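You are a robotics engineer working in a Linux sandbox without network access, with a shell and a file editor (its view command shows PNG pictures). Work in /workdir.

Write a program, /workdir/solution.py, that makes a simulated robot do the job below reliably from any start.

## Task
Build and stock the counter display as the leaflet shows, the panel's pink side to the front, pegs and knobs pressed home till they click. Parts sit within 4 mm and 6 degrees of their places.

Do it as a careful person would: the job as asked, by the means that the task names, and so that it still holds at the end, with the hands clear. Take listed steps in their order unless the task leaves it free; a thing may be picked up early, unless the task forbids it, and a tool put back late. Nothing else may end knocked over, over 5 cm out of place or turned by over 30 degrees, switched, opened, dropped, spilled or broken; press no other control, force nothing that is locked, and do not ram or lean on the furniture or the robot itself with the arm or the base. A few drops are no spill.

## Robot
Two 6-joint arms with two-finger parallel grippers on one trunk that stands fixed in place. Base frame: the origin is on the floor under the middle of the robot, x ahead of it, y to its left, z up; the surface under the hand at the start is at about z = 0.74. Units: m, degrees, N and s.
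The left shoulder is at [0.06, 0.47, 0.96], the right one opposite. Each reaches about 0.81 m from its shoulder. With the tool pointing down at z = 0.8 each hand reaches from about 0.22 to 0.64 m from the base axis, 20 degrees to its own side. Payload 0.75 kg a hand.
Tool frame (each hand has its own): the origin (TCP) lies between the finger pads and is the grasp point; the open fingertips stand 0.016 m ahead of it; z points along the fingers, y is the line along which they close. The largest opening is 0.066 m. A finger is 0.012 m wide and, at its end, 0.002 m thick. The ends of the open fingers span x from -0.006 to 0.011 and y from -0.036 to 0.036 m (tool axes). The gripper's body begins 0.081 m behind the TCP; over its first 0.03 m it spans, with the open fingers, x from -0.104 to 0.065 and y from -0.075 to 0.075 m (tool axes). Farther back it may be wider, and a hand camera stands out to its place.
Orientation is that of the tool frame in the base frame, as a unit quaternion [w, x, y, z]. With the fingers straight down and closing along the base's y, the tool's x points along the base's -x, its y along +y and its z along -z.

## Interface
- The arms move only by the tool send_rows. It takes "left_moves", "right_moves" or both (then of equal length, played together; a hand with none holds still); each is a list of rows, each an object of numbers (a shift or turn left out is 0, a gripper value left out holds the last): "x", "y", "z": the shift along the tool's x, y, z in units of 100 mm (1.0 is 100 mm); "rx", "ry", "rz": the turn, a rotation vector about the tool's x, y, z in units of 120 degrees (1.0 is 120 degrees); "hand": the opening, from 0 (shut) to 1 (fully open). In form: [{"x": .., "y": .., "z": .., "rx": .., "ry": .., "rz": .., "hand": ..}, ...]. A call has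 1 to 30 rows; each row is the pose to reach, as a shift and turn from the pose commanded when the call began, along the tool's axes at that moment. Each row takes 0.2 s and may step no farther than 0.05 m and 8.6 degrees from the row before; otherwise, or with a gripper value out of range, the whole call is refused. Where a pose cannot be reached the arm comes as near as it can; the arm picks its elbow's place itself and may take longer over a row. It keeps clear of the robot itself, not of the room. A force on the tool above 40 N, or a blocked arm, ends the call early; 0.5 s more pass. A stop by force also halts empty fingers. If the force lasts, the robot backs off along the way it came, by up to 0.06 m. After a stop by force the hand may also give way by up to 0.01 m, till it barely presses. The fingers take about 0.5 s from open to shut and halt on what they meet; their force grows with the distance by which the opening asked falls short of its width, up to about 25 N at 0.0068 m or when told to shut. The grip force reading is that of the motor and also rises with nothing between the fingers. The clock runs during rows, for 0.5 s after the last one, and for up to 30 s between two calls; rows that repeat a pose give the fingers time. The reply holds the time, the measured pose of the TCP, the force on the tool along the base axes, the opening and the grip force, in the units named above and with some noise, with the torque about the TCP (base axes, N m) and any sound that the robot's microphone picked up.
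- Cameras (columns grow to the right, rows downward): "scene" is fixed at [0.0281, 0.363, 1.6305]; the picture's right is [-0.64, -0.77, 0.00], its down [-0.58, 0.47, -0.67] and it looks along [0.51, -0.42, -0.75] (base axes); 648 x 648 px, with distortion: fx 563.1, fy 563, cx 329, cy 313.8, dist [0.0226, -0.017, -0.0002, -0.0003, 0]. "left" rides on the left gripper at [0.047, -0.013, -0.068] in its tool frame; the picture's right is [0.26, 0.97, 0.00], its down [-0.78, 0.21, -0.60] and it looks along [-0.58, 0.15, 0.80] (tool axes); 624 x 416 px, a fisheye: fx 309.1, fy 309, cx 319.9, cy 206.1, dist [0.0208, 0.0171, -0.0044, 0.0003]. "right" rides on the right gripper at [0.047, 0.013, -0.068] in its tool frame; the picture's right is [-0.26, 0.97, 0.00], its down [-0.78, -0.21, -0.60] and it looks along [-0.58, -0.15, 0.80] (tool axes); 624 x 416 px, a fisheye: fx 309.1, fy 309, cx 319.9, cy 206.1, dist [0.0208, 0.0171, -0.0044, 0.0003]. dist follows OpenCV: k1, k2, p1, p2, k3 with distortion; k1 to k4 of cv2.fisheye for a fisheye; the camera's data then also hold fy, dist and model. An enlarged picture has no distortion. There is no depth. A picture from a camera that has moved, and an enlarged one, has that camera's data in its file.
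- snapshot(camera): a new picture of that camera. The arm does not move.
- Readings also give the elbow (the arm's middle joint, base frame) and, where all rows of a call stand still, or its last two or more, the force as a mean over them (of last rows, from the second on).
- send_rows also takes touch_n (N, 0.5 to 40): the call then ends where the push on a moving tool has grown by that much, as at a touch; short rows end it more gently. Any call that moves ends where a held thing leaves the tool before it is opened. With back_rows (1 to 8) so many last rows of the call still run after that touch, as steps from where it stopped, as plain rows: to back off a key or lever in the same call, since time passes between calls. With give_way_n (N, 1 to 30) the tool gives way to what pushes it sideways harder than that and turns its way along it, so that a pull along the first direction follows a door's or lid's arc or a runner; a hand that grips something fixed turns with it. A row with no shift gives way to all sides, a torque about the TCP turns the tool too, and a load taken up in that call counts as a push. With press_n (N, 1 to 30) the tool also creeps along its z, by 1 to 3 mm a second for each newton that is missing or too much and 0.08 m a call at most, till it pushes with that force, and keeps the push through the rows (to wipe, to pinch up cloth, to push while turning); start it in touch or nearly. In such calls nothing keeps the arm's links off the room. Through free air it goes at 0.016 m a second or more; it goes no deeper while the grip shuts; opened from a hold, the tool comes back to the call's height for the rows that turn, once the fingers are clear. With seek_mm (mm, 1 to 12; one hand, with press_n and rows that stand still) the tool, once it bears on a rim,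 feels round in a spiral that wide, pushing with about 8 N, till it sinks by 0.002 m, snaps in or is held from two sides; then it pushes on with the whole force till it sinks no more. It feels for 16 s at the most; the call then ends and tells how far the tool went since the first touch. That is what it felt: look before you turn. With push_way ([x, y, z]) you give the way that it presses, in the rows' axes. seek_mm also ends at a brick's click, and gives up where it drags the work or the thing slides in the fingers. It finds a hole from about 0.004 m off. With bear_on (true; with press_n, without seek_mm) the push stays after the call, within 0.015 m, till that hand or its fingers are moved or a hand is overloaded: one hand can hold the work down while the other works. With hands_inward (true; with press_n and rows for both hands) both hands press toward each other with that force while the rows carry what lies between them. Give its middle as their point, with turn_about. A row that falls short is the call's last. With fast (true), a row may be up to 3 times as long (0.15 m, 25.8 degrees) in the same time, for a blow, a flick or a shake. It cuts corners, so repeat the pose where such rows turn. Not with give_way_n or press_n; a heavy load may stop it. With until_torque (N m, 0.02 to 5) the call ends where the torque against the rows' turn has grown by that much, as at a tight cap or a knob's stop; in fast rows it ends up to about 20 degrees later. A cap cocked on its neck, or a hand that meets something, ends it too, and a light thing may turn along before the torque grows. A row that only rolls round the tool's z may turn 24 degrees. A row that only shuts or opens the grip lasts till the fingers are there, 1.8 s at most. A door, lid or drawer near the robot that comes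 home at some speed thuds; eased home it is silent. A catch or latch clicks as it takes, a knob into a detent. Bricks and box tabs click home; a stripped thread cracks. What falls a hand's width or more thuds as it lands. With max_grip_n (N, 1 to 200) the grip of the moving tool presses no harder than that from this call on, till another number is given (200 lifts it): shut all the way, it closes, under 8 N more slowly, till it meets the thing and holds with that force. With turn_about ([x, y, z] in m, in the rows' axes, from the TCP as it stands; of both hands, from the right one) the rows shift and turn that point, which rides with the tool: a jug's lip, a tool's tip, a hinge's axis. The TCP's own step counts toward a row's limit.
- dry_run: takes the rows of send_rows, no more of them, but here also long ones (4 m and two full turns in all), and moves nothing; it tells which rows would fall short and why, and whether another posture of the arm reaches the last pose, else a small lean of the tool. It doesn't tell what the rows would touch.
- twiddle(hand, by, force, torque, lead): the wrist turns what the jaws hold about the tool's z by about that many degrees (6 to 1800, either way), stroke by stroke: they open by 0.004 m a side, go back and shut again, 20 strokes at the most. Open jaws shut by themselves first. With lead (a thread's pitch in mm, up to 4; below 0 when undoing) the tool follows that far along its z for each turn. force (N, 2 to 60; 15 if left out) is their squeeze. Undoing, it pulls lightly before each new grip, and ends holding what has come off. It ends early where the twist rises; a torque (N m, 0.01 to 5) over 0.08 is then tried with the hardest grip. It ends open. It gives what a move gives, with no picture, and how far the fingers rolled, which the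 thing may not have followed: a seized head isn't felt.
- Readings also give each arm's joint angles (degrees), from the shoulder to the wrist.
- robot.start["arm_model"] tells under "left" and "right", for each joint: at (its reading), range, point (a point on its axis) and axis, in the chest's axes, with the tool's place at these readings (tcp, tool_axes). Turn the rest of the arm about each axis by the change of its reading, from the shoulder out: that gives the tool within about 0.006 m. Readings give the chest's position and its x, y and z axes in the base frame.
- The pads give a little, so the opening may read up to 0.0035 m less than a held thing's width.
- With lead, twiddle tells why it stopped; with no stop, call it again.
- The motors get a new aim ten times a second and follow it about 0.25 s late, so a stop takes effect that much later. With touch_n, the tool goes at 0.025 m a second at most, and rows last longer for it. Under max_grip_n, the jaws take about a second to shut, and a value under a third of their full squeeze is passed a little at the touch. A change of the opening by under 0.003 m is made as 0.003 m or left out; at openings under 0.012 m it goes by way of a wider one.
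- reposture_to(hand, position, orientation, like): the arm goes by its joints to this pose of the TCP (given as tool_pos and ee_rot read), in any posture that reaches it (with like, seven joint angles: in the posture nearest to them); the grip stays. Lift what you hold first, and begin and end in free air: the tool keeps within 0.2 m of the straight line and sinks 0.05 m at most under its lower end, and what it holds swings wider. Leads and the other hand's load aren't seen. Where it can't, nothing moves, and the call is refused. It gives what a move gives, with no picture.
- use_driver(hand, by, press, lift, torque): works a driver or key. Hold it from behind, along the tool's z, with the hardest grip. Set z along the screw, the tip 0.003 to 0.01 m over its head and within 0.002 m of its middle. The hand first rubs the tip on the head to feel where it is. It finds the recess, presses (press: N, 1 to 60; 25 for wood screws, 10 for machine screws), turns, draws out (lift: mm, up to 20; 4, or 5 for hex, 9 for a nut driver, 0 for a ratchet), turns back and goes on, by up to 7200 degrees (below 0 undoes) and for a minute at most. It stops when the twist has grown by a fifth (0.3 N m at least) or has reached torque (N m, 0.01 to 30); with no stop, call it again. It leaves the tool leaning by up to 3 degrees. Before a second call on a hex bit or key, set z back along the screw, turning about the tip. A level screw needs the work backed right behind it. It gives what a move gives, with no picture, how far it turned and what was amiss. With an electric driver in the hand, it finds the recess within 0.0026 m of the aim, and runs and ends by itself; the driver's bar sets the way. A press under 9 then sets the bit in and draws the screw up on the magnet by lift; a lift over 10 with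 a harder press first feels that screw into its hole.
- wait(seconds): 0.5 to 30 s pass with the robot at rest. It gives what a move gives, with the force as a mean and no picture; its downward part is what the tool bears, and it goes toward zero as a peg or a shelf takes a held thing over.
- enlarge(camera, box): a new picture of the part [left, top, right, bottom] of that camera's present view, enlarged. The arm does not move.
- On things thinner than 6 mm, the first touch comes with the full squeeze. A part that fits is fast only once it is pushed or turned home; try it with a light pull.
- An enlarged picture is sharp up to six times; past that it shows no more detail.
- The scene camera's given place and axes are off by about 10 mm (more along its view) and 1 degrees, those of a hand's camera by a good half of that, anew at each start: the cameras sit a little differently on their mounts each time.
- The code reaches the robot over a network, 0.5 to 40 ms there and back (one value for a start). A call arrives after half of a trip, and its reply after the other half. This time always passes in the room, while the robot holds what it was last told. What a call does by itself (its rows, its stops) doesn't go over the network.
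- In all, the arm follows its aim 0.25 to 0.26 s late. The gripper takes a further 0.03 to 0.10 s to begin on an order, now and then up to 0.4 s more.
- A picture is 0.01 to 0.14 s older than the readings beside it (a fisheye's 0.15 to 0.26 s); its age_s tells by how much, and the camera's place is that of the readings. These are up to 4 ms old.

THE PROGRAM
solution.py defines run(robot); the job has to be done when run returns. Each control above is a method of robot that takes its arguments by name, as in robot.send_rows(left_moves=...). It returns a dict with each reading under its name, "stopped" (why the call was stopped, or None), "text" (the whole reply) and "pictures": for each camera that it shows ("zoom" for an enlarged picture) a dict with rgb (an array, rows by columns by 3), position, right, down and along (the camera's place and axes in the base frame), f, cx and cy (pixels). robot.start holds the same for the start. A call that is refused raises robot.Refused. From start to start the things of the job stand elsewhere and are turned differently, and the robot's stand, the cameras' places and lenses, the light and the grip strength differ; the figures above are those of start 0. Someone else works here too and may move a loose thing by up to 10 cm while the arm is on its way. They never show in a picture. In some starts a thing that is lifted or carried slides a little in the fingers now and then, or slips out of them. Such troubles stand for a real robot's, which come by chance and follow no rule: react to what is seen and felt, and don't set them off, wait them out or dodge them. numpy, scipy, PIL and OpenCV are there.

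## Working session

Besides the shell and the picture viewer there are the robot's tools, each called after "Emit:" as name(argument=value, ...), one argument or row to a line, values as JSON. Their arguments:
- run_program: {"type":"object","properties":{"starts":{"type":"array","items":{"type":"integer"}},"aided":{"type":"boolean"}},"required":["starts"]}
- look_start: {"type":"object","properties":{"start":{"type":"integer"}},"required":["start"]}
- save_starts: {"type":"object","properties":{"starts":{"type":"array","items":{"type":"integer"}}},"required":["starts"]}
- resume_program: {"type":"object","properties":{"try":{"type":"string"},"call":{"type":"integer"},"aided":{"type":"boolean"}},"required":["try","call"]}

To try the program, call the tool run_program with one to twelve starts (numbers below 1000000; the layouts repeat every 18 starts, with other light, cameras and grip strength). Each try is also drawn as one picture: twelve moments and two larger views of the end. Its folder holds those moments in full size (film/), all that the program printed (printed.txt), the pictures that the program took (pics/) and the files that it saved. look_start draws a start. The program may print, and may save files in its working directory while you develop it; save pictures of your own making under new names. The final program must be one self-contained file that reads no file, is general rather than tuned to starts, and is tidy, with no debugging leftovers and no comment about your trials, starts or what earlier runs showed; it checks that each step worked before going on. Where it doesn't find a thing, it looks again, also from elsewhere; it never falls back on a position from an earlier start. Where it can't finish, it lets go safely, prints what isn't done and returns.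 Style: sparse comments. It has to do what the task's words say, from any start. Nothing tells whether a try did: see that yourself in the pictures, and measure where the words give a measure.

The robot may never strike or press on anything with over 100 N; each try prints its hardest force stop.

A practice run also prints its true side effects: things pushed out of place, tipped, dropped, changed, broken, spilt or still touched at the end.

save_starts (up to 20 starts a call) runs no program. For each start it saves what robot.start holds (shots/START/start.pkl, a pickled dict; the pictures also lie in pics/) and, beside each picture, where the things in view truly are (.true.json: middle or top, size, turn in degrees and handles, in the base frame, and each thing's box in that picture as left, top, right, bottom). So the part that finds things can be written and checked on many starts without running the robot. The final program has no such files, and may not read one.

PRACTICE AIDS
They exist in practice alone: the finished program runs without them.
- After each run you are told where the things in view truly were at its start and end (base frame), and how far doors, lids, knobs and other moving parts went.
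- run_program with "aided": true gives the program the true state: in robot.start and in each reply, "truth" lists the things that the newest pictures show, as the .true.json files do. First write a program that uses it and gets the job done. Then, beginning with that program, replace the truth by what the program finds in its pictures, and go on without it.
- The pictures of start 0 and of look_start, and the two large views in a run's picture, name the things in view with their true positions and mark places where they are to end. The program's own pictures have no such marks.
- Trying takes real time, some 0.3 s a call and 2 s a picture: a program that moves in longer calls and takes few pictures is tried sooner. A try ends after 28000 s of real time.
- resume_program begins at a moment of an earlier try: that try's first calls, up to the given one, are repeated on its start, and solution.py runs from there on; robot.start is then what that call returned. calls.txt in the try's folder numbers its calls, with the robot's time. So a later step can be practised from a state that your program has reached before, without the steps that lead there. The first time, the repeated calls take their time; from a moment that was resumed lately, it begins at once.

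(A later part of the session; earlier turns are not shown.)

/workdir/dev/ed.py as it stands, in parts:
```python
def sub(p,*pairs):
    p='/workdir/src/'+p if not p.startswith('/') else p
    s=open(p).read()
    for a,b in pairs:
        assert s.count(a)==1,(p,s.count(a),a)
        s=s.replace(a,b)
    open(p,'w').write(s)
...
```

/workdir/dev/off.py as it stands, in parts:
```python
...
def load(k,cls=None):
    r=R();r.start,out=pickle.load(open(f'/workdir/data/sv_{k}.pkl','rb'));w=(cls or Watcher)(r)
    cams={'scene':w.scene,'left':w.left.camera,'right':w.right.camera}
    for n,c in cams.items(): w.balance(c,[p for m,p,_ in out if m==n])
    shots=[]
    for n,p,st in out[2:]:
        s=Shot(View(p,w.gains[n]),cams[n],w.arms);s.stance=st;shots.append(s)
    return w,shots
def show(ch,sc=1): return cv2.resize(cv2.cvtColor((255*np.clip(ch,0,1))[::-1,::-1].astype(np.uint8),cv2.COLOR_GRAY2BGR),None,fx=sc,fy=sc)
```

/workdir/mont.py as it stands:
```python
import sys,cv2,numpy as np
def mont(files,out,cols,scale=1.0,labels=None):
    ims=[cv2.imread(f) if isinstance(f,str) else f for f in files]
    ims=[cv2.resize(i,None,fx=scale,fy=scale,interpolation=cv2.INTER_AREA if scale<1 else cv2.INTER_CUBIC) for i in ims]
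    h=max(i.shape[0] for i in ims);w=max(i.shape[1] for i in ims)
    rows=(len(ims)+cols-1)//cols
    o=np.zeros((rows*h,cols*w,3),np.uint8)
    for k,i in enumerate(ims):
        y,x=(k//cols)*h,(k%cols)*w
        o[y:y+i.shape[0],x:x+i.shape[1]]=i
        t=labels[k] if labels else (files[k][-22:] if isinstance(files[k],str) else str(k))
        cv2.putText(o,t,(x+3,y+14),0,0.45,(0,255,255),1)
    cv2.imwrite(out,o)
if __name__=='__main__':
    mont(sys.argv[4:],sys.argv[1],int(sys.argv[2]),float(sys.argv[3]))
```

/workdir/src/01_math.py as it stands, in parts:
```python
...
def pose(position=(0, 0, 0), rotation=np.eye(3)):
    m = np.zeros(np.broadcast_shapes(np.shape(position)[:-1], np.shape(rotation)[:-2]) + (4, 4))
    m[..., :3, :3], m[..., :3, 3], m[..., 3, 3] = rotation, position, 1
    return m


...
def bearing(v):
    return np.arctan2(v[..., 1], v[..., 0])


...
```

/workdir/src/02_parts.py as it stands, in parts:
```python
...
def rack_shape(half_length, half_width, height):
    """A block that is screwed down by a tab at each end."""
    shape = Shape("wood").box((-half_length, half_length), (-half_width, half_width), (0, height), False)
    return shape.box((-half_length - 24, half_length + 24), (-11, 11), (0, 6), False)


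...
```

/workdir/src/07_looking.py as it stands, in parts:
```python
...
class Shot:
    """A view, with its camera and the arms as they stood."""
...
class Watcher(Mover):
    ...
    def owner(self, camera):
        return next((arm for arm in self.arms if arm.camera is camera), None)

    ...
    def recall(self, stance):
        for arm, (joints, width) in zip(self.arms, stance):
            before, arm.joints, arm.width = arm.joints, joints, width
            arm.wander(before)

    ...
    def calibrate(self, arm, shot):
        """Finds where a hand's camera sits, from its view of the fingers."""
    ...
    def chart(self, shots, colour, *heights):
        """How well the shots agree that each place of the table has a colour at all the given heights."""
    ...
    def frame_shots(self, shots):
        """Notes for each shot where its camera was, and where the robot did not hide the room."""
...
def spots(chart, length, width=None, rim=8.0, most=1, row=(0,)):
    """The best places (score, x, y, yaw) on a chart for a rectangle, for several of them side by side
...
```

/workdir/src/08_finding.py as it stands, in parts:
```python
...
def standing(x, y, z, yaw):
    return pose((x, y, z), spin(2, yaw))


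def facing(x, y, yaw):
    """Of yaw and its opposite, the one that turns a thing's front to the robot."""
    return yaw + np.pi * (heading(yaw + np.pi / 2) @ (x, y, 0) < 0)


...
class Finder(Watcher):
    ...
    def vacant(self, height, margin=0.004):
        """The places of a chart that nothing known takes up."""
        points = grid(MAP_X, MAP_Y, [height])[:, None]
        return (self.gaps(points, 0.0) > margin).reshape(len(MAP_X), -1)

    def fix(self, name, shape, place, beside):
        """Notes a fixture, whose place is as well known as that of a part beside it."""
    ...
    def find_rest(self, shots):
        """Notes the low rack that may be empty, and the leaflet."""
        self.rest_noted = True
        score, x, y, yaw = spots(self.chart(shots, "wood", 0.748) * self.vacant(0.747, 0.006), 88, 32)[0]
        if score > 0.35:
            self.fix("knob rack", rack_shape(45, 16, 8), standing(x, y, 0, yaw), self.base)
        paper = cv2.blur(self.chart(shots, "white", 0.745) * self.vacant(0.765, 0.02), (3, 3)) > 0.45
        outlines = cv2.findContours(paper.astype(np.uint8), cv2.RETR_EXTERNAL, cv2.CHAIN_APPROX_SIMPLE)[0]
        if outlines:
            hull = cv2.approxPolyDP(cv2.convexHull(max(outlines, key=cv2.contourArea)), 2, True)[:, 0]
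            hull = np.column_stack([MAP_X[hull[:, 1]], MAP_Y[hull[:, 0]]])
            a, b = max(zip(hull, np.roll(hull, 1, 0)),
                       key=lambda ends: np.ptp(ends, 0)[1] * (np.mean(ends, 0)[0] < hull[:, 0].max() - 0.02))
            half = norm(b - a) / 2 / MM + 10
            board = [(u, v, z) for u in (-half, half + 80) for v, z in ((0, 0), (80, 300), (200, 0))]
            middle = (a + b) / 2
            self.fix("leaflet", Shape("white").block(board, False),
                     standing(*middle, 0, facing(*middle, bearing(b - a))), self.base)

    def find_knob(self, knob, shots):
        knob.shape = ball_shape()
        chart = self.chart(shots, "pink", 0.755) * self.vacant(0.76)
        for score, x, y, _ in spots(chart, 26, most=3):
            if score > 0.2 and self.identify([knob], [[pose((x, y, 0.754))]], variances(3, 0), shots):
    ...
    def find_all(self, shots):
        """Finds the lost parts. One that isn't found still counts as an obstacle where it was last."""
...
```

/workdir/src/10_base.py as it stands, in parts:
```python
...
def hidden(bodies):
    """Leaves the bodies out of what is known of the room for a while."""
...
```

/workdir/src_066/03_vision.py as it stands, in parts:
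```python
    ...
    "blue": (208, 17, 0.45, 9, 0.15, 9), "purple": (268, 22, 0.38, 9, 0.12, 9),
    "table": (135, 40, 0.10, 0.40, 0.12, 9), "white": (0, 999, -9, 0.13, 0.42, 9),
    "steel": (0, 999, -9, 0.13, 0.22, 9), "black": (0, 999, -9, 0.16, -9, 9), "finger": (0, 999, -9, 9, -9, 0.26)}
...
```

```bash
cd /workdir; python3 mont.py v/a.png 3 0.8 runs/067_start20/ov/0611_130_r.jpg runs/067_start20/ov/0623_132_r.jpg runs/067_start24/ov/0201_039_r.jpg runs/067_start24/ov/0809_185_r.jpg runs/067_start26/ov/0855_195_l.jpg runs/067_start26/ov/0978_228_r.jpg; ./lg 067_start26 | sed -n 1640,1675p | cut -c1-150; ./lg 067_start24 | sed -n 212,240p | cut -c1-150
```

```text
  > at orange tub [0.3 0.0 -0.3][-0.3 -0.1 0.2] [42 19 131 -20 50 149]
#972 {'left': 1} [0.2758, 0.3464, 0.7818] F[-0.6, -1.1, 0.6] w0.0405 g24.4 
#973 {'left': 10} [0.2761, 0.3469, 0.8255] F[0.3, -0.2, -10.3] w0.0405 g23.6 
#974 reposture_to {'hand': 'left'} [0.2763, 0.3469, 0.8258] F[3.6, -3.2, -0.5] w0.0405 g23.9 
#975 {'left': 30} [0.3012, 0.0218, 0.8349] F[-5.8, 13.7, 3.6] w0.0405 g24.1 
#976 {'left': 2} [0.3019, 0.0216, 0.8351] F[3.7, -9.3, -1.6] w0.0405 g24.4 
#977 {'right': 29} [0.1424, 0.0273, 0.8864] F[-1.1, 7.5, -0.6] w0.0123 g0.1 
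   see 0978_228_r base 0.25 80 [0.6 3.6 -0.9][-0.1 -0.2 1.1]
   see 0978_228_r base 0.32 73 [50.4 61.6 -0.7][-0.0 0.1 -6.7]
the base is not where it was
#979 {'left': 5} [0.302, 0.0223, 0.8354] F[-6.5, 14.2, 1.1] w0.0405 g23.6 
#980 {'left': 30} [0.2605, 0.451, 1.0675] F[4.3, 0.1, 1.8] w0.0405 g23.5 
#981 {'right': 26} [0.2609, -0.0359, 0.8823] F[1.3, 3.7, -3.4] w0.066 g0.0 
#983 {'right': 22} [0.3432, -0.0977, 0.9574] F[2.3, 2.0, -2.7] w0.066 g0.1 
#985 reposture_to {'hand': 'right'} [0.3426, -0.0972, 0.9573] F[2.7, 3.0, 0.1] w0.066 g0.0 
#986 {'right': 25} [0.2654, 0.0284, 0.883] F[-3.6, -19.9, -0.9] w0.066 g0.0 
#987 {'right': 5} [0.2596, 0.0344, 0.8767] F[-0.8, -6.3, -3.2] w0.066 g0.0 
#989 {'right': 27} [0.2684, -0.4502, 1.068] F[2.3, -2.3, 0.1] w0.066 g0.1 
#990 {'left': 29} [0.3018, 0.0198, 0.835] F[0.7, -2.1, -1.5] w0.0405 g24.2 
#991 {'right': 25} [0.2762, -0.1518, 0.8593] F[4.6, 2.6, -5.6] w0.066 g0.1 
   see 0992_229_r base 0.71 180 [-0.2 -1.0 -0.9][-0.0 -0.1 -0.0]
   see 0992_229_r orange tub 0.86 31 [0.8 0.9 1.0][0.2 -1.3 0.0]
   see 0993_230_l orange tub 0.82 136 [0.5 -0.4 0.3][0.7 -0.1 -0.2]
   see 0992_229_r orange tub 0.87 32 [0.7 1.5 1.2][-0.4 -1.3 0.7]
   see 0993_230_l orange tub 0.81 140 [0.5 -1.0 0.1][1.3 0.0 -1.3]
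   see 0992_229_r orange tub 0.85 28 [0.7 0.8 10.8][0.2 -0.9 1.8]
   see 0993_230_l orange tub 0.84 142 [0.5 -0.5 0.5][0.7 -0.1 -1.1]
   see 0992_229_r orange tub 0.87 30 [0.7 0.6 21.0][-0.2 -1.3 0.1]
   see 0993_230_l orange tub 0.83 143 [0.3 -0.4 0.6][0.9 -0.1 -0.4]
  > regarded orange tub aside [-1.3 -0.5 0.0] gaps [21.6] sd [0.60 0.86 0.44] tilt [1.0 -0.9 0.9]
#994 {'left': 5} [0.3021, 0.0204, 0.8271] F[0.0, 3.6, 3.9] w0.0405 g23.8 
#995 {'left': 5} [0.3017, 0.0198, 0.8214] F[-0.5, 0.5, 4.5] w0.0405 g23.7 
   see 0996_231_r base 0.71 160 [0.1 0.5 0.4][0.0 0.1 -0.1]
   see 0996_231_r orange tub 0.67 58 [-0.2 -0.2 0.2][0.2 0.0 -0.1]
  > seen orange tub aside [-1.4 -0.4 0.0] gaps [7.7] sd [0.39 0.71 0.31] tilt [0.2 -0.2 0.1]
#997 {'left': 4} [0.3028, 0.0202, 0.8188] F[-0.3, 1.3, 4.3] w0.0405 g22.8 
LEG True True [6. 8.] 6.5 [  9.5 -11.1  -7.9] 0.0162 [-1.9 18.3  5. ]
#194 {'left': 2} [0.2695, 0.0771, 0.7818] F[4.0, -5.7, -3.4] w0.0158 g22.0
#195 {'left': 1} [0.2694, 0.0773, 0.7818] F[-0.65, 0.74, 0.14] w0.0257 g0.1
#196 {'left': 8} [0.2693, 0.0767, 0.828] F[0.9, -0.7, -8.0] w0.0257 g0.0
   see 0197_038_l base 0.99 323 [-0.1 0.2 -0.2][0.0 -0.1 0.2]
#198 reposture_to {'hand': 'left'} [0.2695, 0.0757, 0.8288] F[3.3, -4.9, -1.1] w0.0257 g0.0
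#199 {'left': 19} [0.2719, 0.4505, 1.073] F[5.0, 0.4, 2.4] w0.0257 g0.1
#200 {'right': 19} [0.2873, -0.0591, 0.8272] F[-1.9, -2.3, -1.7] w0.0264 g0.0
   see 0201_039_r base 0.06 26 [-2.2 -0.3 0.6][-0.1 0.4 -1.9]
the base is not where it was
#202 {'right': 19} [0.2733, -0.453, 1.0692] F[3.8, -0.4, 0.8] w0.0264 g0.1
#203 {'left': 16} [0.3243, 0.105, 0.8734] F[-2.5, 2.5, 0.3] w0.0658 g0.2
#205 {'left': 20} [0.2914, -0.0046, 0.8788] F[3.4, -8.7, 0.0] w0.0658 g0.0
#207 {'left': 20} [0.391, 0.0902, 0.8736] F[1.0, -1.0, -2.5] w0.0658 g0.1
#209 {'left': 27} [0.2704, 0.4504, 1.0716] F[1.6, 0.5, -1.7] w0.0658 g0.1
#210 {'right': 6} [0.2737, -0.4524, 1.0676] F[2.7, -1.5, 2.8] w0.0264 g0.1
#211 {'right': 18} [0.2756, -0.1008, 0.8264] F[0.4, 2.3, -0.7] w0.0444 g0.0
   see 0212_040_r base 0.87 420 [-0.4 -1.9 -0.4][0.1 -0.1 -0.0]
#213 {'right': 6} [0.2733, -0.0995, 0.8045] F[2.3, 2.3, 4.6] w0.0444 g0.1
   see 0214_041_r base 0.86 418 [0.3 -0.3 -0.5][0.0 -0.1 -0.0]
#215 {'right': 7} [0.274, -0.1001, 0.7818] F[1.0, 4.0, 5.5] w0.0444 g0.0
  > at base [-0.3 0.1 -0.4][0.1 -0.2 -0.2] [-60 31 102 1 46 -58]
#216 {'right': 1} [0.2742, -0.1002, 0.7818] F[-4.1, -4.9, 0.0] w0.0305 g21.8
#217 {'right': 5} [0.2803, -0.0641, 0.7814] F[-7.9, -20.3, 6.8] w0.0305 g21.4
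   see 0218_042_r base 0.82 340 [-0.8 -0.6 0.1][0.1 -0.1 0.5]
LEG True True [-0.  4.] 0.7 [-0.2  0.3  0.3] 0.0305 [ -7.9 -20.3   6.8]
#219 {'right': 5} [0.3093, -0.0229, 0.7801] F[-15.0, -22.6, 4.1] w0.0306 g21.7
   see 0220_043_r base 0.86 353 [-0.1 -0.5 -0.1][0.3 0.1 -0.4]
LEG True True [3. 3.] -0.7 [ 0.2  1.2 -0.2] 0.0306 [-15.  -22.6   4.1]
```

View /workdir/v/a.png

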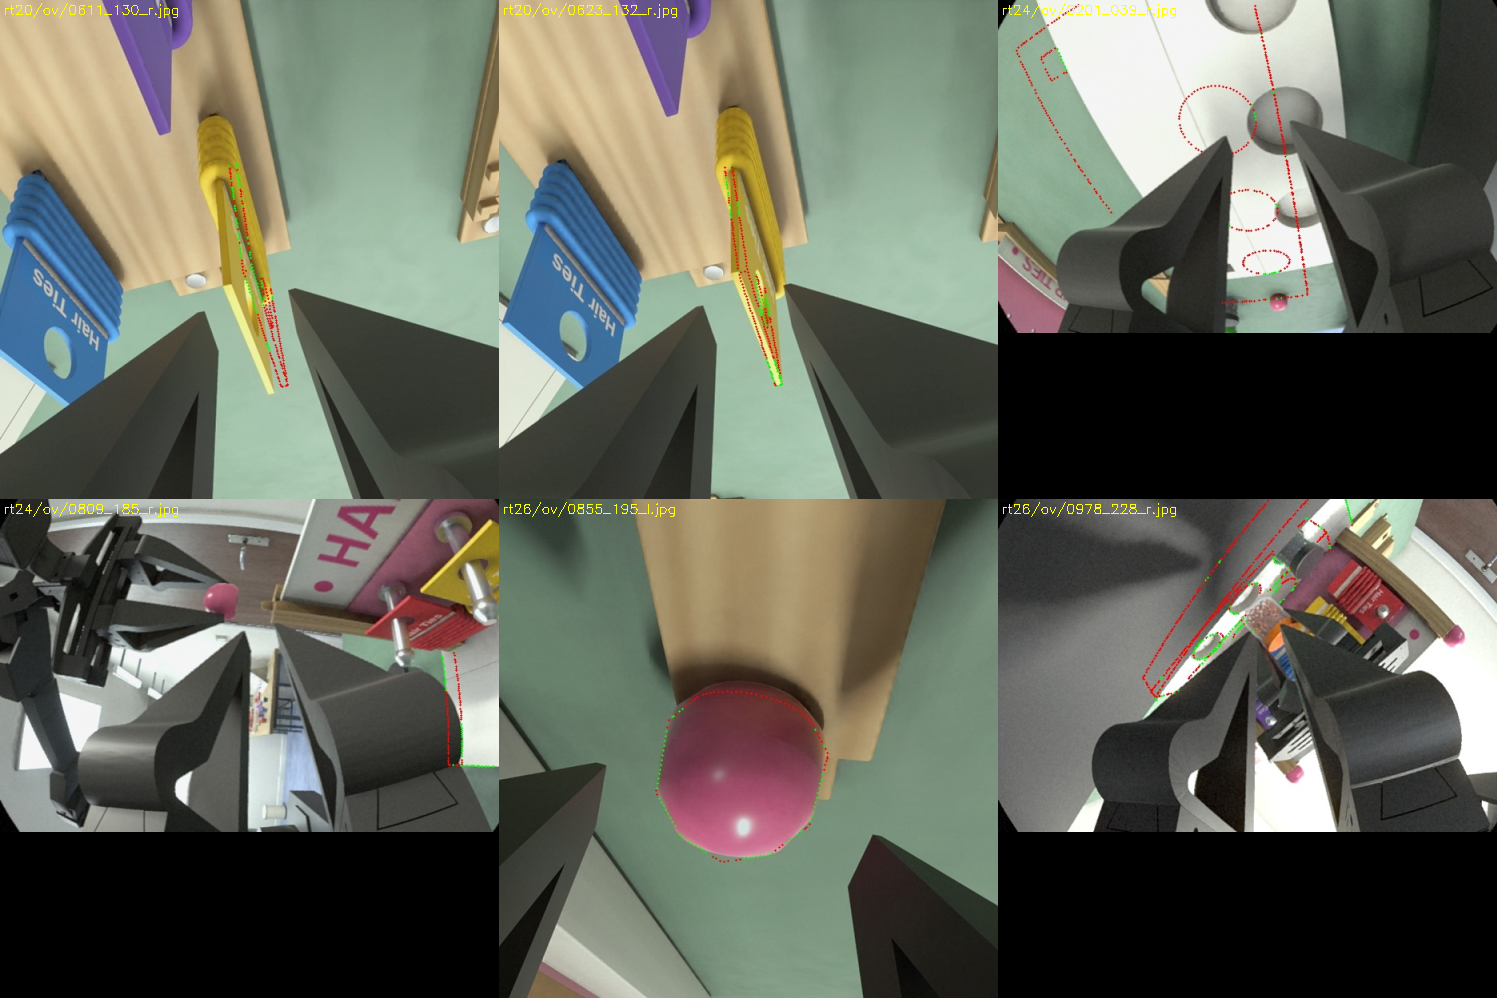

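```bash
cd /workdir; for k in 20 21 23 24 26 28 30; do echo == $k; ./lg 067_start$k | grep 'regarded' | sed 's/  > regarded //; s/sd \[[^]]*\]//; s/aside//' | awk '{print}' | python3 -c "
import sys,re
for l in sys.stdin:
    v=[[float(x) for x in g.split()] for g in re.findall(r'\[([^]]*)\]',l)]
    a=max(map(abs,v[0]));t=max(map(abs,v[2]))
    exp={'post':50,'panel':26,'header':26}.get(l.split()[0],20)
    if a>7 or t>5 or abs(v[1][0]-exp)>7: print(l.strip())
"; done; ./lg 067_start30 | sed -n '/STEP greentub/,$p' | grep -v '^#\|see ' | cut -c1-150
```

```text
== 20
panel  [-0.3 -1.2 -0.0 -1.1 -1.2 -0.0] gaps [-185.1 -184.9]  tilt [-1.0 -0.0 -0.2]
== 21
post  [2.2 10.8 -0.0] gaps [14.5]  tilt [-0.6 -15.1 -1.4]
post  [-8.3 -1.1 -0.0] gaps [49.4]  tilt [-6.8 0.0 -0.2]
panel  [-4.4 -5.0 0.0 -4.4 -4.9 0.0] gaps [7.5 13.4]  tilt [-2.1 -1.2 -0.0]
peg  [-0.3 4.1 1.4] gaps [6.7]  tilt [1.0 0.5 3.8]
red card  [-0.1 2.3 -0.2] gaps [7.3]  tilt [-0.3 -0.5 -0.2]
purple card  [-0.2 2.6 -0.8] gaps [21.8]  tilt [-0.3 7.1 0.2]
knob  [-0.2 -2.8 0.0] gaps [21.7]  tilt [-14.1 4.3 0.8]
== 23
panel  [-1.8 -3.2 0.0 2.3 -3.1 -0.0] gaps [16.7 13.4]  tilt [-0.1 0.7 0.9]
header  [2.2 0.6 -0.0 1.3 0.6 -0.0] gaps [-8.6 -9.0]  tilt [-0.1 0.1 -0.2]
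header  [2.5 -0.8 0.0 0.7 -0.8 0.0] gaps [-53.8 -49.1]  tilt [-0.4 -1.0 -0.4]
== 24
peg  [-0.0 -2.4 7.1] gaps [16.1]  tilt [-0.4 0.2 0.3]
purple card  [0.0 -1.0 -0.7] gaps [2.7]  tilt [-0.8 1.7 0.8]
header  [-2.5 -3.2 0.0 -0.3 -2.7 0.0] gaps [-15.7 1.4]  tilt [-0.9 -3.6 0.4]
header  [2.2 -0.6 0.0 -1.2 -0.5 0.0] gaps [4.9 6.1]  tilt [-0.4 -0.3 -0.7]
black tub  [3.6 4.2 -0.0] gaps [4.7]  tilt [0.6 0.1 0.8]
== 26
panel  [3.0 1.0 -0.0 -0.1 0.8 -0.0] gaps [3.5 2.6]  tilt [-0.3 0.2 -0.6]
header  [-4.7 -0.7 0.0 -3.9 -0.7 0.0] gaps [-7.3 -7.8]  tilt [-2.9 0.1 0.2]
header  [0.3 -2.2 -0.0 -1.7 -2.3 -0.0] gaps [7.4 6.3]  tilt [-0.4 0.2 -0.4]
header  [0.4 -1.4 -0.0 1.5 -1.3 -0.0] gaps [-9.8 -9.4]  tilt [3.8 -0.1 0.2]
knob  [0.1 -4.0 0.0] gaps [21.0]  tilt [-9.5 2.5 -0.8]
== 28
panel  [0.7 4.6 -0.0 2.0 5.0 -0.0] gaps [1.7 -11.3]  tilt [0.2 2.7 0.3]
header  [-0.2 -0.5 0.0 -0.1 -0.5 0.0] gaps [5.3 3.8]  tilt [0.2 0.3 0.0]
== 30
yellow card  [0.0 -0.8 -0.6] gaps [4.7]  tilt [-0.4 -0.3 0.4]
yellow card  [0.0 -1.2 -1.1] gaps [-16.1]  tilt [-0.2 -0.6 -0.4]
STEP greentub t=1451.2 02:51:21
GRASP green tub right [0.0 0.0 -18.0] z [-0.11 -0.33 -0.94] x [-0.29 -0.89 0.34] 0.27
  > at green tub [-0.0 0.6 0.2][0.2 0.1 -0.6] [-47 24 120 7 57 10]
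  > regarded green tub aside [2.7 0.4 0.0] gaps [22.8] sd [1.04 1.06 0.56] tilt [-0.2 -0.5 0.5]
  > seen green tub aside [-0.4 -0.9 0.0] gaps [5.2] sd [1.07 1.08 0.61] tilt [-0.0 0.2 -0.2]
  > eased green tub aside [-0.5 0.1 -0.0] gaps [2.6] sd [1.08 1.08 0.62] tilt [0.2 -0.0 0.2]
  > pecked green tub aside [-0.3 -0.5 0.0] gaps [-6.9] sd [1.09 1.09 0.63] tilt [0.2 0.1 0.1]
  > seen green tub aside [-1.6 -0.7 -0.0] gaps [-5.0] sd [0.60 1.01 0.58] tilt [0.8 -0.2 0.9]
  > pushed green tub aside [-0.6 0.0 -0.0] gaps [-10.6] sd [0.62 1.02 0.60] tilt [0.2 0.0 -0.2]
  > seen green tub aside [-0.8 -0.0 -0.0] gaps [-10.3] sd [0.53 1.02 0.61] tilt [-0.1 0.2 -0.0]
  > pushed green tub aside [-0.2 -0.4 0.0] gaps [-10.3] sd [0.54 1.02 0.61] tilt [-0.2 0.3 0.1]
  > seen green tub aside [-0.1 -0.5 0.0] gaps [-10.3] sd [0.54 1.04 0.66] tilt [-0.4 0.3 0.1]
the green tub does not go home
the left hand finds no place to look from
  > regarded green tub aside [3.0 0.9 0.0] gaps [19.6] sd [0.98 0.95 0.55] tilt [-0.4 -0.3 0.4]
  > seen green tub aside [-0.7 -0.7 0.0] gaps [6.3] sd [0.52 0.84 0.47] tilt [0.0 0.1 0.1]
  > eased green tub aside [0.8 0.1 0.0] gaps [4.2] sd [0.53 0.84 0.48] tilt [-0.4 0.0 0.1]
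  > pecked green tub aside [-0.1 -1.7 0.0] gaps [-7.5] sd [0.55 0.85 0.49] tilt [0.1 0.2 -0.4]
  > seen green tub aside [0.2 -1.9 0.0] gaps [-7.8] sd [0.52 0.88 0.57] tilt [0.2 0.4 -0.5]
  > pushed green tub aside [0.1 -1.0 0.0] gaps [-11.9] sd [0.54 0.89 0.58] tilt [-0.1 0.3 -0.3]
  > seen green tub aside [-0.1 -1.1 0.0] gaps [-11.7] sd [0.51 0.91 0.65] tilt [-0.1 0.5 -0.2]
  > left green tub 169 [-0.8 0.9 -0.5][0.2 -0.5 0.0]
CHECKPOINT greentub 883
STEP drawingback t=1538.6 02:52:52
CHECKPOINT drawingback 886
```

```bash
cd /workdir; cat dev/off.py dev/ed.py dev/lib.py | head -120; ls data | head -40; ls runs/067_start*/sv.pkl
```

```text
from lib import *
class R: pass
def truth(k):
    out={}
    for f in glob.glob(f'/workdir/shots/{k}/pics/*.true.json'):
        for t in json.load(open(f))['things']:
            c=t.get('middle',t.get('centre'));out[(t['name'],tuple(np.round(c,2)))]=t
    return list(out.values())
def load(k,cls=None):
    r=R();r.start,out=pickle.load(open(f'/workdir/data/sv_{k}.pkl','rb'));w=(cls or Watcher)(r)
    cams={'scene':w.scene,'left':w.left.camera,'right':w.right.camera}
    for n,c in cams.items(): w.balance(c,[p for m,p,_ in out if m==n])
    shots=[]
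    for n,p,st in out[2:]:
        s=Shot(View(p,w.gains[n]),cams[n],w.arms);s.stance=st;shots.append(s)
    return w,shots
def show(ch,sc=1): return cv2.resize(cv2.cvtColor((255*np.clip(ch,0,1))[::-1,::-1].astype(np.uint8),cv2.COLOR_GRAY2BGR),None,fx=sc,fy=sc)
def sub(p,*pairs):
    p='/workdir/src/'+p if not p.startswith('/') else p
    s=open(p).read()
    for a,b in pairs:
        assert s.count(a)==1,(p,s.count(a),a)
        s=s.replace(a,b)
    open(p,'w').write(s)
def swap(p,start,end,new):
    p='/workdir/src/'+p;s=open(p).read()
    a=s.index(start);b=s.index(end,a+1) if end else len(s)
    open(p,'w').write(s[:a]+new+s[b:])
import glob,pickle,sys,time,json
sys.path.insert(0,'/workdir')
for _f in sorted(glob.glob('/workdir/src/*.py')): exec(compile(open(_f).read(),_f,'exec'))
np.set_printoptions(precision=4,suppress=True,linewidth=170)
from mont import mont
def campose(p):
    u,_,v=np.linalg.svd(np.column_stack([p['right'],p['down'],p['along']]));return pose(p['position'],u@v)
def overlay(view,sights,sc=1):
    im=cv2.resize((np.clip(view.rgb,0,1)[...,::-1]*255).astype(np.uint8),None,fx=sc,fy=sc,interpolation=cv2.INTER_CUBIC)
    for s in sights:
        g=getattr(s,'good',np.ones(len(s.pixels)))
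        for u,k in zip(s.pixels,g):
            x,y=np.round((u+.5)*sc-.5).astype(int)
            if 0<=x<im.shape[1]-1 and 0<=y<im.shape[0]-1: im[y:y+1+(sc>1),x:x+1+(sc>1)]=(0,255,0) if k>.4 else (0,0,255)
    return im
def refine(builder,p0,sd,groups,iters=8,reach=(6,4,3,3,2,2,2,2),verbose=True):
    """groups: dict(place,spread,shots=[(view,pre,arg,hidden)]); builder(p,arg)->list of (shape,local pose)"""
    names=list(p0);p=np.array([p0[k] for k in names],float);pi=p.copy();n=len(p);sd=np.array([sd.get(k,sd['*']) for k in names])
    for g in groups: g.setdefault('tw',np.zeros(6))
    for it in range(iters):
        rc=reach[min(it,len(reach)-1)];cache={}
        def built(arg):
            if arg not in cache: cache[arg]=[builder(dict(zip(names,p+(1e-3*np.eye(n)[k] if k>=0 else 0))),arg) for k in range(-1,n)]
            return cache[arg]
        N=n+6*len(groups);H=np.zeros((N,N));b=np.zeros(N);H[:n,:n]=np.diag(1/sd**2);b[:n]=(pi-p)/sd**2;rs=[]
        for gi,g in enumerate(groups):
            sl=np.r_[np.arange(n),n+6*gi+np.arange(6)];Pi=np.linalg.inv(g['spread']);H[np.ix_(sl[n:],sl[n:])]+=Pi;b[sl[n:]]-=Pi@g['tw'];g['sights']=[];g['res']=[]
            for view,pre,arg,hidden in g['shots']:
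                B=built(arg);ss=[]
                for j,(sh,loc) in enumerate(B[0]):
                    place=pre@g['place']@nudge(g['tw'])@loc
                    def hid(pts):
                        h=hidden(pts)
                        for k,(s2,l2) in enumerate(B[0]):
                            if k!=j:
                                I=inv(pre@g['place']@nudge(g['tw'])@l2)
                                for so in s2.solids: h|=so.blocks(apply(I,pts),I[:3,3])
                        return h
                    s=Sight(view,sh,place,hid)
                    if len(s.pixels)<8: continue
                    f,c=s.measure(rc);eye=inv(place)[:3,3];base=s.marks[:,0];Jp=np.zeros((len(f),n))
                    for k in range(n):
                        s2,l2=B[k+1][j];m=s2.outline(eye)[0]
                        if len(m)!=len(sh.outline(eye)[0]): continue
                        d=(apply(inv(loc)@l2,m[s.index,0])-base)/1e-3
                        if abs(d).max()>.02: continue
                        Jp[:,k]=(s.across[:,:3]*d).sum(1)
                    A=np.column_stack([Jp,s.across@adjoint(inv(loc))])
                    _,gr,cn=np.unique(s.groups,return_inverse=True,return_counts=True)
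                    w=c/(1+(f/(rc*.4))**2)**1.5/(.35**2*(1+cn[gr]/4))
                    H[np.ix_(sl,sl)]+=A.T@(A*w[:,None]);b[sl]+=A.T@(w*f);s.good=np.minimum(2*c,1)*(abs(f)<1);ss.append(s);rs.append(f[c>.4]);g['res'].append(f[c>.4])
                g['sights'].append(ss)
        d=np.linalg.solve(H,b);p+=d[:n]
        for gi,g in enumerate(groups): g['tw']=g['tw']+d[n+6*gi:n+6*gi+6];g['H']=H[n+6*gi:n+6*gi+6,n+6*gi:n+6*gi+6]
        r=np.concatenate(rs)
        if verbose: print(it,'med|r| %.3f in1 %.2f'%(np.median(abs(r)),(abs(r)<1).mean()),len(r))
    C=np.linalg.inv(H)
    print(' '.join('%s=%.2f(%.2f)'%(k,v,np.sqrt(C[i,i])) for i,(k,v) in enumerate(zip(names,p))))
    return dict(zip(names,p))
nothing=lambda pts:np.zeros(len(pts),bool)
def qpose(r,side): q=r[side+'_ee_rot'];return pose(r[side+'_tool_pos'],Rotation.from_quat([q[1],q[2],q[3],q[0]]).as_matrix())
def gain_of(ps):
    c=[]
    for p in ps:
        v=View(p);g=np.stack(np.meshgrid(np.arange(.3,.7,.01),np.arange(-.5,.4,.01),[.74]),-1).reshape(-1,3)
        u=v.project(apply(inv(campose(p)),g));u=u[v.shows(u)].astype(int);k=v.rgb[u[:,1],u[:,0]];k=k[(k[:,1]>k[:,0]*1.05)&(k[:,1]>.2)];c.append(k/k[:,1:2])
    return TABLE_COLOUR/np.median(np.concatenate(c),0)
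def rectify(view,place,us,vs,sc,step=10,gam=1,lab=1):
    """place: plane frame in camera; picture of the plane (u right, v up), mm"""
    U,V=np.meshgrid(np.arange(us[0],us[1],1/sc),np.arange(vs[1],vs[0],-1/sc))
    px=view.project(apply(place,np.stack([U,V,0*U],-1)*MM)).astype(np.float32)
    im=(255*np.clip(cv2.remap(view.rgb,px[...,0],px[...,1],cv2.INTER_CUBIC),0,1)[...,::-1]**gam).astype(np.uint8).copy();g=im.copy()
    for u in range(-(-us[0]//step)*step,us[1],step):
        x=int((u-us[0])*sc);cv2.line(g,(x,0),(x,9999),(255,255,0) if u else (0,0,255),1)
        if u%(step*lab)==0: cv2.putText(im,str(u),(x+1,10),0,.35,(0,255,255));cv2.putText(g,str(u),(x+1,10),0,.35,(0,255,255))
    for v in range(-(-vs[0]//step)*step,vs[1],step):
        y=int((vs[1]-v)*sc);cv2.line(g,(0,y),(9999,y),(255,255,0) if v else (0,0,255),1)
        if v%(step*lab)==0: cv2.putText(im,str(v),(1,y-1),0,.35,(0,255,255));cv2.putText(g,str(v),(1,y-1),0,.35,(0,255,255))
    return cv2.addWeighted(im,.7,g,.3,0)
cal_10208.pkl
cal_10438.pkl
cam3.npy
ctl0.pkl
ctl_10113.pkl
ctl_10281.pkl
grip.pkl
grip0.pkl
hys.pkl
hys2.pkl
loc2.pkl
loc_10208.pkl
loc_10438.pkl
o.txt
pegcases.pkl
pnp.pkl
post.pkl
ramp.pkl
ramp2.pkl
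ramp3.pkl
sv_0.pkl
sv_1.pkl
sv_11.pkl
sv_14.pkl
sv_16.pkl
sv_4.pkl
sv_6.pkl
sv_9.pkl
views53.pkl
w_0.pkl
w_1.pkl
w_11.pkl
w_14.pkl
w_16.pkl
w_4.pkl
w_6.pkl
w_9.pkl
runs/067_start18/sv.pkl
runs/067_start20/sv.pkl
runs/067_start21/sv.pkl
runs/067_start23/sv.pkl
runs/067_start24/sv.pkl
runs/067_start26/sv.pkl
runs/067_start28/sv.pkl
runs/067_start30/sv.pkl
```

```bash
cd /workdir; for k in 18 20 21 23 24 26 28 30; do cp runs/067_start$k/sv.pkl data/sv_$k.pkl; done
cat > dev/u1.py <<'E'
from off import *
import lib
lib.print=lambda *a:None
k=int(sys.argv[1])
w,shots=load(k,Builder)
now=Shot(None,None,w.arms).stance
for s in shots:
    w.recall(s.stance);w.calibrate(w.owner(s.camera),s)
w.recall(now)
w.find_all(shots)
out=[k,[b.name for b in w.things if b.lost],[b.name[:4] for b in w.fixtures]]
w.frame_shots(shots)
COLOURS['pale']=(34,24,0.10,0.70,0.10,9)
ims=[]
for c in ('wood','pale'):
    ch=w.chart(shots,c,0.748)
    with hidden([b for b in w.fixtures if b.name=='knob rack']+[b for b in w.knobs+w.tubs if b.known]): v=w.vacant(0.747,0.006)
    out.append(np.round(spots(ch*v,88,32,most=2),2).tolist());ims.append(show(ch,2))
ims.append(show(w.chart(shots,'table',0.742),2))
cv2.imwrite(f'/workdir/v/ch{k}.png',np.vstack(ims))
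print(*out)
E
for k in 18 20 21 23 24 26 28 30; do ./py dev/u1.py $k & done; wait; for k in 0 1 4 6 9 11 14 16; do ./py dev/u1.py $k & done; wait; cat py
```

```text
#!/bin/bash
cd /workdir/dev; PYTHONPATH=/workdir/dev:$PYTHONPATH exec python3 "$@"
python3.13: can't open file '/workdir/dev/dev/u1.py': [Errno 2] No such file or directory
python3.13: can't open file '/workdir/dev/dev/u1.py': [Errno 2] No such file or directory
python3.13: can't open file '/workdir/dev/dev/u1.py': [Errno 2] No such file or directory
python3.13: can't open file '/workdir/dev/dev/u1.py': [Errno 2] No such file or directory
python3.13: can't open file '/workdir/dev/dev/u1.py': [Errno 2] No such file or directory
python3.13: can't open file '/workdir/dev/dev/u1.py': [Errno 2] No such file or directory
python3.13: can't open file '/workdir/dev/dev/u1.py': [Errno 2] No such file or directory
python3.13: can't open file '/workdir/dev/dev/u1.py': [Errno 2] No such file or directory
python3.13: can't open file '/workdir/dev/dev/u1.py': [Errno 2] No such file or directory
python3.13: can't open file '/workdir/dev/dev/u1.py': [Errno 2] No such file or directory
python3.13: can't open file '/workdir/dev/dev/u1.py': [Errno 2] No such file or directory
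python3.13: can't open file '/workdir/dev/dev/u1.py': [Errno 2] No such file or directory
python3.13: can't open file '/workdir/dev/dev/u1.py': [Errno 2] No such file or directory
python3.13: can't open file '/workdir/dev/dev/u1.py': [Errno 2] No such file or directory
python3.13: can't open file '/workdir/dev/dev/u1.py': [Errno 2] No such file or directory
python3.13: can't open file '/workdir/dev/dev/u1.py': [Errno 2] No such file or directory
```

```bash
cd /workdir; nproc; export OMP_NUM_THREADS=1 OPENBLAS_NUM_THREADS=1; (for k in 18 20 21 23 24 26 28 30 0 1 4 6 9 11 14 16; do echo $k; done) | xargs -P 8 -I{} ./py u1.py {} 2>&1 | cut -c1-260
```

```text
2
Traceback (most recent call last):
  File "/workdir/dev/u1.py", line 5, in <module>
    w,shots=load(k,Builder)
            ~~~~^^^^^^^^^^^
  File "/workdir/dev/off.py", line 12, in load
    for n,c in cams.items(): w.balance(c,[p for m,p,_ in out if m==n])
                                                ^^^^^
TypeError: cannot unpack non-iterable NoneType object
Traceback (most recent call last):
  File "/workdir/dev/u1.py", line 5, in <module>
    w,shots=load(k,Builder)
            ~~~~^^^^^^^^^^^
  File "/workdir/dev/off.py", line 12, in load
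    for n,c in cams.items(): w.balance(c,[p for m,p,_ in out if m==n])
                                                ^^^^^
TypeError: cannot unpack non-iterable NoneType object
Traceback (most recent call last):
  File "/workdir/dev/u1.py", line 5, in <module>
    w,shots=load(k,Builder)
            ~~~~^^^^^^^^^^^
  File "/workdir/dev/off.py", line 12, in load
    for n,c in cams.items(): w.balance(c,[p for m,p,_ in out if m==n])
                                                ^^^^^
TypeError: cannot unpack non-iterable NoneType object
Traceback (most recent call last):
  File "/workdir/dev/u1.py", line 5, in <module>
    w,shots=load(k,Builder)
            ~~~~^^^^^^^^^^^
  File "/workdir/dev/off.py", line 12, in load
    for n,c in cams.items(): w.balance(c,[p for m,p,_ in out if m==n])
                                                ^^^^^
TypeError: cannot unpack non-iterable NoneType object
Traceback (most recent call last):
  File "/workdir/dev/u1.py", line 5, in <module>
    w,shots=load(k,Builder)
            ~~~~^^^^^^^^^^^
  File "/workdir/dev/off.py", line 12, in load
    for n,c in cams.items(): w.balance(c,[p for m,p,_ in out if m==n])
                                                ^^^^^
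TypeError: cannot unpack non-iterable NoneType object
Traceback (most recent call last):
  File "/workdir/dev/u1.py", line 5, in <module>
    w,shots=load(k,Builder)
            ~~~~^^^^^^^^^^^
  File "/workdir/dev/off.py", line 12, in load
    for n,c in cams.items(): w.balance(c,[p for m,p,_ in out if m==n])
                                                ^^^^^
TypeError: cannot unpack non-iterable NoneType object
Traceback (most recent call last):
  File "/workdir/dev/u1.py", line 5, in <module>
    w,shots=load(k,Builder)
            ~~~~^^^^^^^^^^^
  File "/workdir/dev/off.py", line 12, in load
    for n,c in cams.items(): w.balance(c,[p for m,p,_ in out if m==n])
                                                ^^^^^
TypeError: cannot unpack non-iterable NoneType object
Traceback (most recent call last):
  File "/workdir/dev/u1.py", line 5, in <module>
    w,shots=load(k,Builder)
            ~~~~^^^^^^^^^^^
  File "/workdir/dev/off.py", line 12, in load
    for n,c in cams.items(): w.balance(c,[p for m,p,_ in out if m==n])
                                                ^^^^^
TypeError: cannot unpack non-iterable NoneType object
1 [] ['shee', 'post', 'card', 'peg ', 'knob', 'leaf'] [[0.85, 0.46, 0.22, 1.61], [0.72, 0.46, 0.2, 1.61]] [[0.83, 0.46, 0.23, 1.61], [0.77, 0.46, 0.2, 1.61]]
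14 [] ['shee', 'post', 'card', 'peg ', 'knob', 'leaf'] [[0.82, 0.46, 0.22, 1.61], [0.73, 0.46, 0.2, 1.61]] [[0.78, 0.46, 0.22, 1.61], [0.75, 0.46, 0.2, 1.61]]
6 [] ['shee', 'post', 'card', 'peg ', 'knob', 'leaf'] [[0.75, 0.46, 0.2, 1.61], [0.58, 0.46, 0.22, 1.61]] [[0.83, 0.46, 0.2, 1.61], [0.6, 0.46, 0.22, 1.61]]
0 [] ['shee', 'post', 'card', 'peg ', 'knob', 'leaf'] [[0.84, 0.47, 0.21, 1.61], [0.73, 0.47, 0.18, 1.61]] [[0.8, 0.47, 0.21, 1.61], [0.78, 0.47, 0.18, 1.61]]
9 [] ['shee', 'post', 'card', 'peg ', 'knob', 'leaf'] [[0.87, 0.46, 0.22, 1.61], [0.76, 0.46, 0.2, 1.61]] [[0.84, 0.46, 0.22, 1.61], [0.8, 0.46, 0.2, 1.61]]
4 [] ['shee', 'post', 'card', 'peg ', 'knob', 'leaf'] [[0.87, 0.46, 0.22, 1.61], [0.74, 0.46, 0.2, 1.61]] [[0.83, 0.46, 0.22, 1.61], [0.78, 0.46, 0.2, 1.61]]
11 [] ['shee', 'post', 'card', 'peg ', 'knob', 'leaf'] [[0.63, 0.46, 0.19, 1.61], [0.53, 0.46, 0.21, 1.61]] [[0.68, 0.46, 0.19, 1.61], [0.54, 0.46, 0.21, 1.61]]
16 [] ['shee', 'post', 'card', 'peg ', 'knob', 'leaf'] [[0.85, 0.46, 0.27, 1.61], [0.71, 0.46, 0.24, 1.61]] [[0.84, 0.46, 0.27, 1.61], [0.75, 0.46, 0.24, 1.61]]
```

```bash
cd /workdir; sed -i "s/for n,c in cams.items(): w.balance(c,\[p for m,p,_ in out if m==n\])/for n in ('left','right'): w.balance(cams[n],[p for m,p,_ in out[2:] if m==n])/" dev/off.py; export OMP_NUM_THREADS=1 OPENBLAS_NUM_THREADS=1; (for k in 18 20 21 23 24 26 28 30; do echo $k; done) | xargs -P 2 -I{} ./py u1.py {} 2>&1 | cut -c1-260; python3 mont.py v/a.png 3 0.9 v/ch18.png v/ch21.png v/ch30.png
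```

```text
20 [] ['shee', 'post', 'card', 'peg ', 'knob', 'leaf'] [[0.48, 0.46, 0.26, 1.61], [0.44, 0.46, 0.23, 1.61]] [[0.55, 0.46, 0.26, 1.61], [0.44, 0.46, 0.28, 1.43]]
18 [] ['shee', 'post', 'card', 'peg ', 'leaf'] [[0.3, 0.32, -0.32, 1.43], [0.28, 0.47, 0.2, 1.61]] [[0.58, 0.47, 0.2, 1.61], [0.58, 0.47, 0.23, 1.61]]
21 [] ['shee', 'post', 'card', 'peg ', 'knob', 'leaf'] [[0.71, 0.46, 0.2, 1.61], [0.55, 0.46, 0.22, 1.61]] [[0.81, 0.46, 0.2, 1.61], [0.59, 0.45, 0.18, 1.43]]
23 [] ['shee', 'post', 'card', 'peg ', 'knob', 'leaf'] [[0.71, 0.46, 0.2, 1.61], [0.66, 0.46, 0.22, 1.43]] [[0.75, 0.46, 0.2, 1.61], [0.64, 0.46, 0.22, 1.43]]
26 [] ['shee', 'post', 'card', 'peg ', 'knob', 'leaf'] [[0.41, 0.47, 0.24, 1.43], [0.37, 0.47, 0.19, 1.61]] [[0.45, 0.47, 0.24, 1.43], [0.42, 0.47, 0.19, 1.43]]
24 [] ['shee', 'post', 'card', 'peg ', 'knob', 'leaf'] [[0.75, 0.46, 0.2, 1.61], [0.61, 0.46, 0.22, 1.61]] [[0.8, 0.46, 0.2, 1.61], [0.62, 0.46, 0.22, 1.61]]
28 [] ['shee', 'post', 'card', 'peg ', 'knob', 'leaf'] [[0.76, 0.46, 0.19, 1.61], [0.59, 0.46, 0.21, 1.61]] [[0.79, 0.46, 0.19, 1.61], [0.6, 0.46, 0.21, 1.61]]
30 [] ['shee', 'post', 'card', 'peg ', 'knob', 'leaf'] [[0.53, 0.46, 0.25, 1.61], [0.43, 0.46, 0.23, 1.61]] [[0.58, 0.46, 0.25, 1.61], [0.49, 0.46, 0.27, 1.61]]
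```

View /workdir/v/a.png

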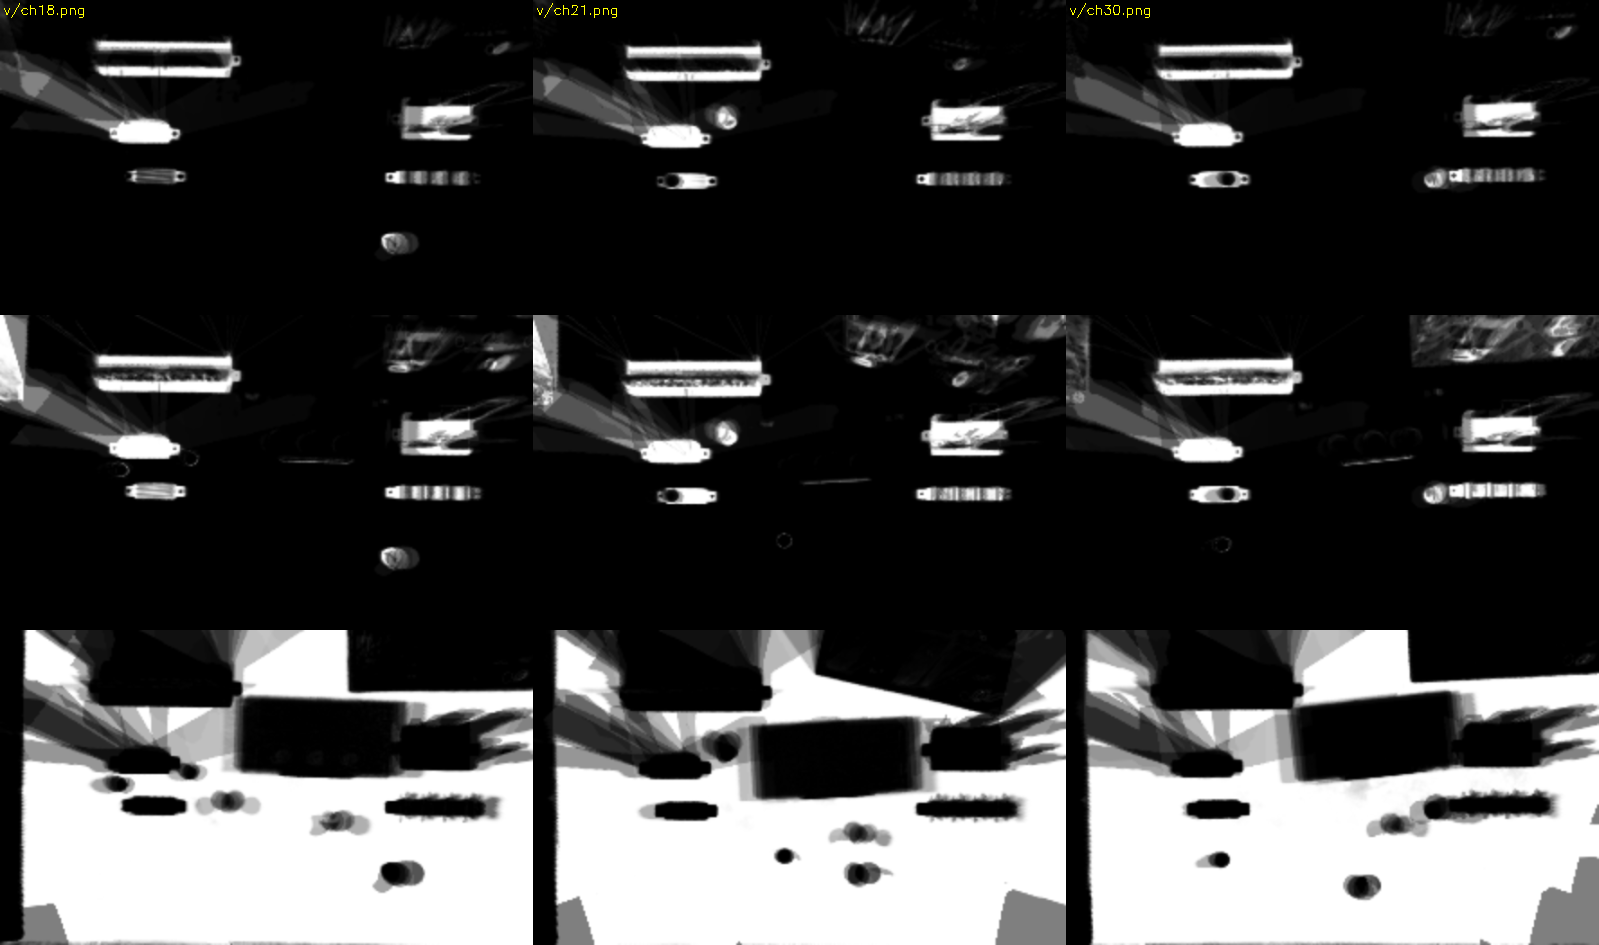

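```bash
cd /workdir; cp -r src src_067; cat > /tmp/e.py <<'E'
from ed import *
sub('03_vision.py',('''"table": (135, 40, 0.10, 0.40, 0.12, 9), "white"''','''"pale wood": (34, 24, 0.10, 0.70, 0.10, 9), "white"'''))
sub('08_finding.py',('''        score, x, y, yaw = spots(self.chart(shots, "wood", 0.748) * self.vacant(0.747, 0.006), 88, 32)[0]
        if score > 0.35:
            self.fix("knob rack", rack_shape(45, 16, 8), standing(x, y, 0, yaw), self.base)
''',''),
('''                     standing(*middle, 0, facing(*middle, bearing(b - a))), self.base)
''','''                     standing(*middle, 0, facing(*middle, bearing(b - a))), self.base)
        chart = np.maximum(self.chart(shots, "pale wood", 0.748), self.chart(shots, "pink", 0.755))
        score, x, y, yaw = spots(chart * self.vacant(0.747, 0.006), 124, 28)[0]
        if score > 0.3:
            self.fix("knob rack", rack_shape(45, 16, 8), standing(x, y, 0, yaw), self.base)
'''),
('''"""Notes the low rack that may be empty, and the leaflet."""''','''"""Notes the leaflet, and the low rack that may be empty."""'''))
E
./py /tmp/e.py; grep -n '"table"' src/*.py; cat > dev/u1.py <<'E'
from off import *
import lib
lib.print=lambda *a:None
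k=int(sys.argv[1])
w,shots=load(k,Builder)
now=Shot(None,None,w.arms).stance
for s in shots:
    w.recall(s.stance);w.calibrate(w.owner(s.camera),s)
w.recall(now)
w.find_all(shots)
out=[k,[b.name for b in w.things if b.lost],[b.name[:4] for b in w.fixtures]]
r=w.fixtures[-1];print(*out,np.round(r.position-w.fixtures[1].position,3),round(bearing(r.pose[:3,0])/DEG))
for v in w.lenses.values(): v.rgb=v.hsv=v.likeness=v.colour=None
E
export OMP_NUM_THREADS=1 OPENBLAS_NUM_THREADS=1; (for k in 18 20 21 23 24 26 28 30 0 6 11 16; do echo $k; done) | xargs -P 2 -I{} ./py u1.py {} 2>&1 | cut -c1-260; ./lg 067_start21 | head -50 | grep -n 'missing\|CHECK'
```

```text
20 [] ['shee', 'post', 'card', 'peg ', 'leaf', 'knob'] [-0.095 -0.027 -0.   ] 87
18 [] ['shee', 'post', 'card', 'peg ', 'leaf', 'knob'] [-0.094 -0.025  0.   ] 87
21 [] ['shee', 'post', 'card', 'peg ', 'leaf', 'knob'] [-0.096 -0.025  0.   ] 87
23 [] ['shee', 'post', 'card', 'peg ', 'leaf', 'knob'] [-0.095 -0.03   0.   ] 87
26 [] ['shee', 'post', 'card', 'peg ', 'leaf', 'knob'] [-0.099 -0.027  0.   ] 87
24 [] ['shee', 'post', 'card', 'peg ', 'leaf', 'knob'] [-0.098 -0.028  0.   ] 94
28 [] ['shee', 'post', 'card', 'peg ', 'leaf', 'knob'] [-0.099 -0.029  0.   ] 87
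30 [] ['shee', 'post', 'card', 'peg ', 'leaf', 'knob'] [-0.095 -0.03   0.   ] 87
6 [] ['shee', 'post', 'card', 'peg ', 'leaf', 'knob'] [-0.096 -0.031  0.   ] 87
0 [] ['shee', 'post', 'card', 'peg ', 'leaf', 'knob'] [-0.097 -0.026 -0.   ] 87
11 [] ['shee', 'post', 'card', 'peg ', 'leaf', 'knob'] [-0.098 -0.027 -0.   ] 87
16 [] ['shee', 'post', 'card', 'peg ', 'leaf', 'knob'] [-0.097 -0.029  0.   ] 87
19:CHECKPOINT findingtheparts 27
```

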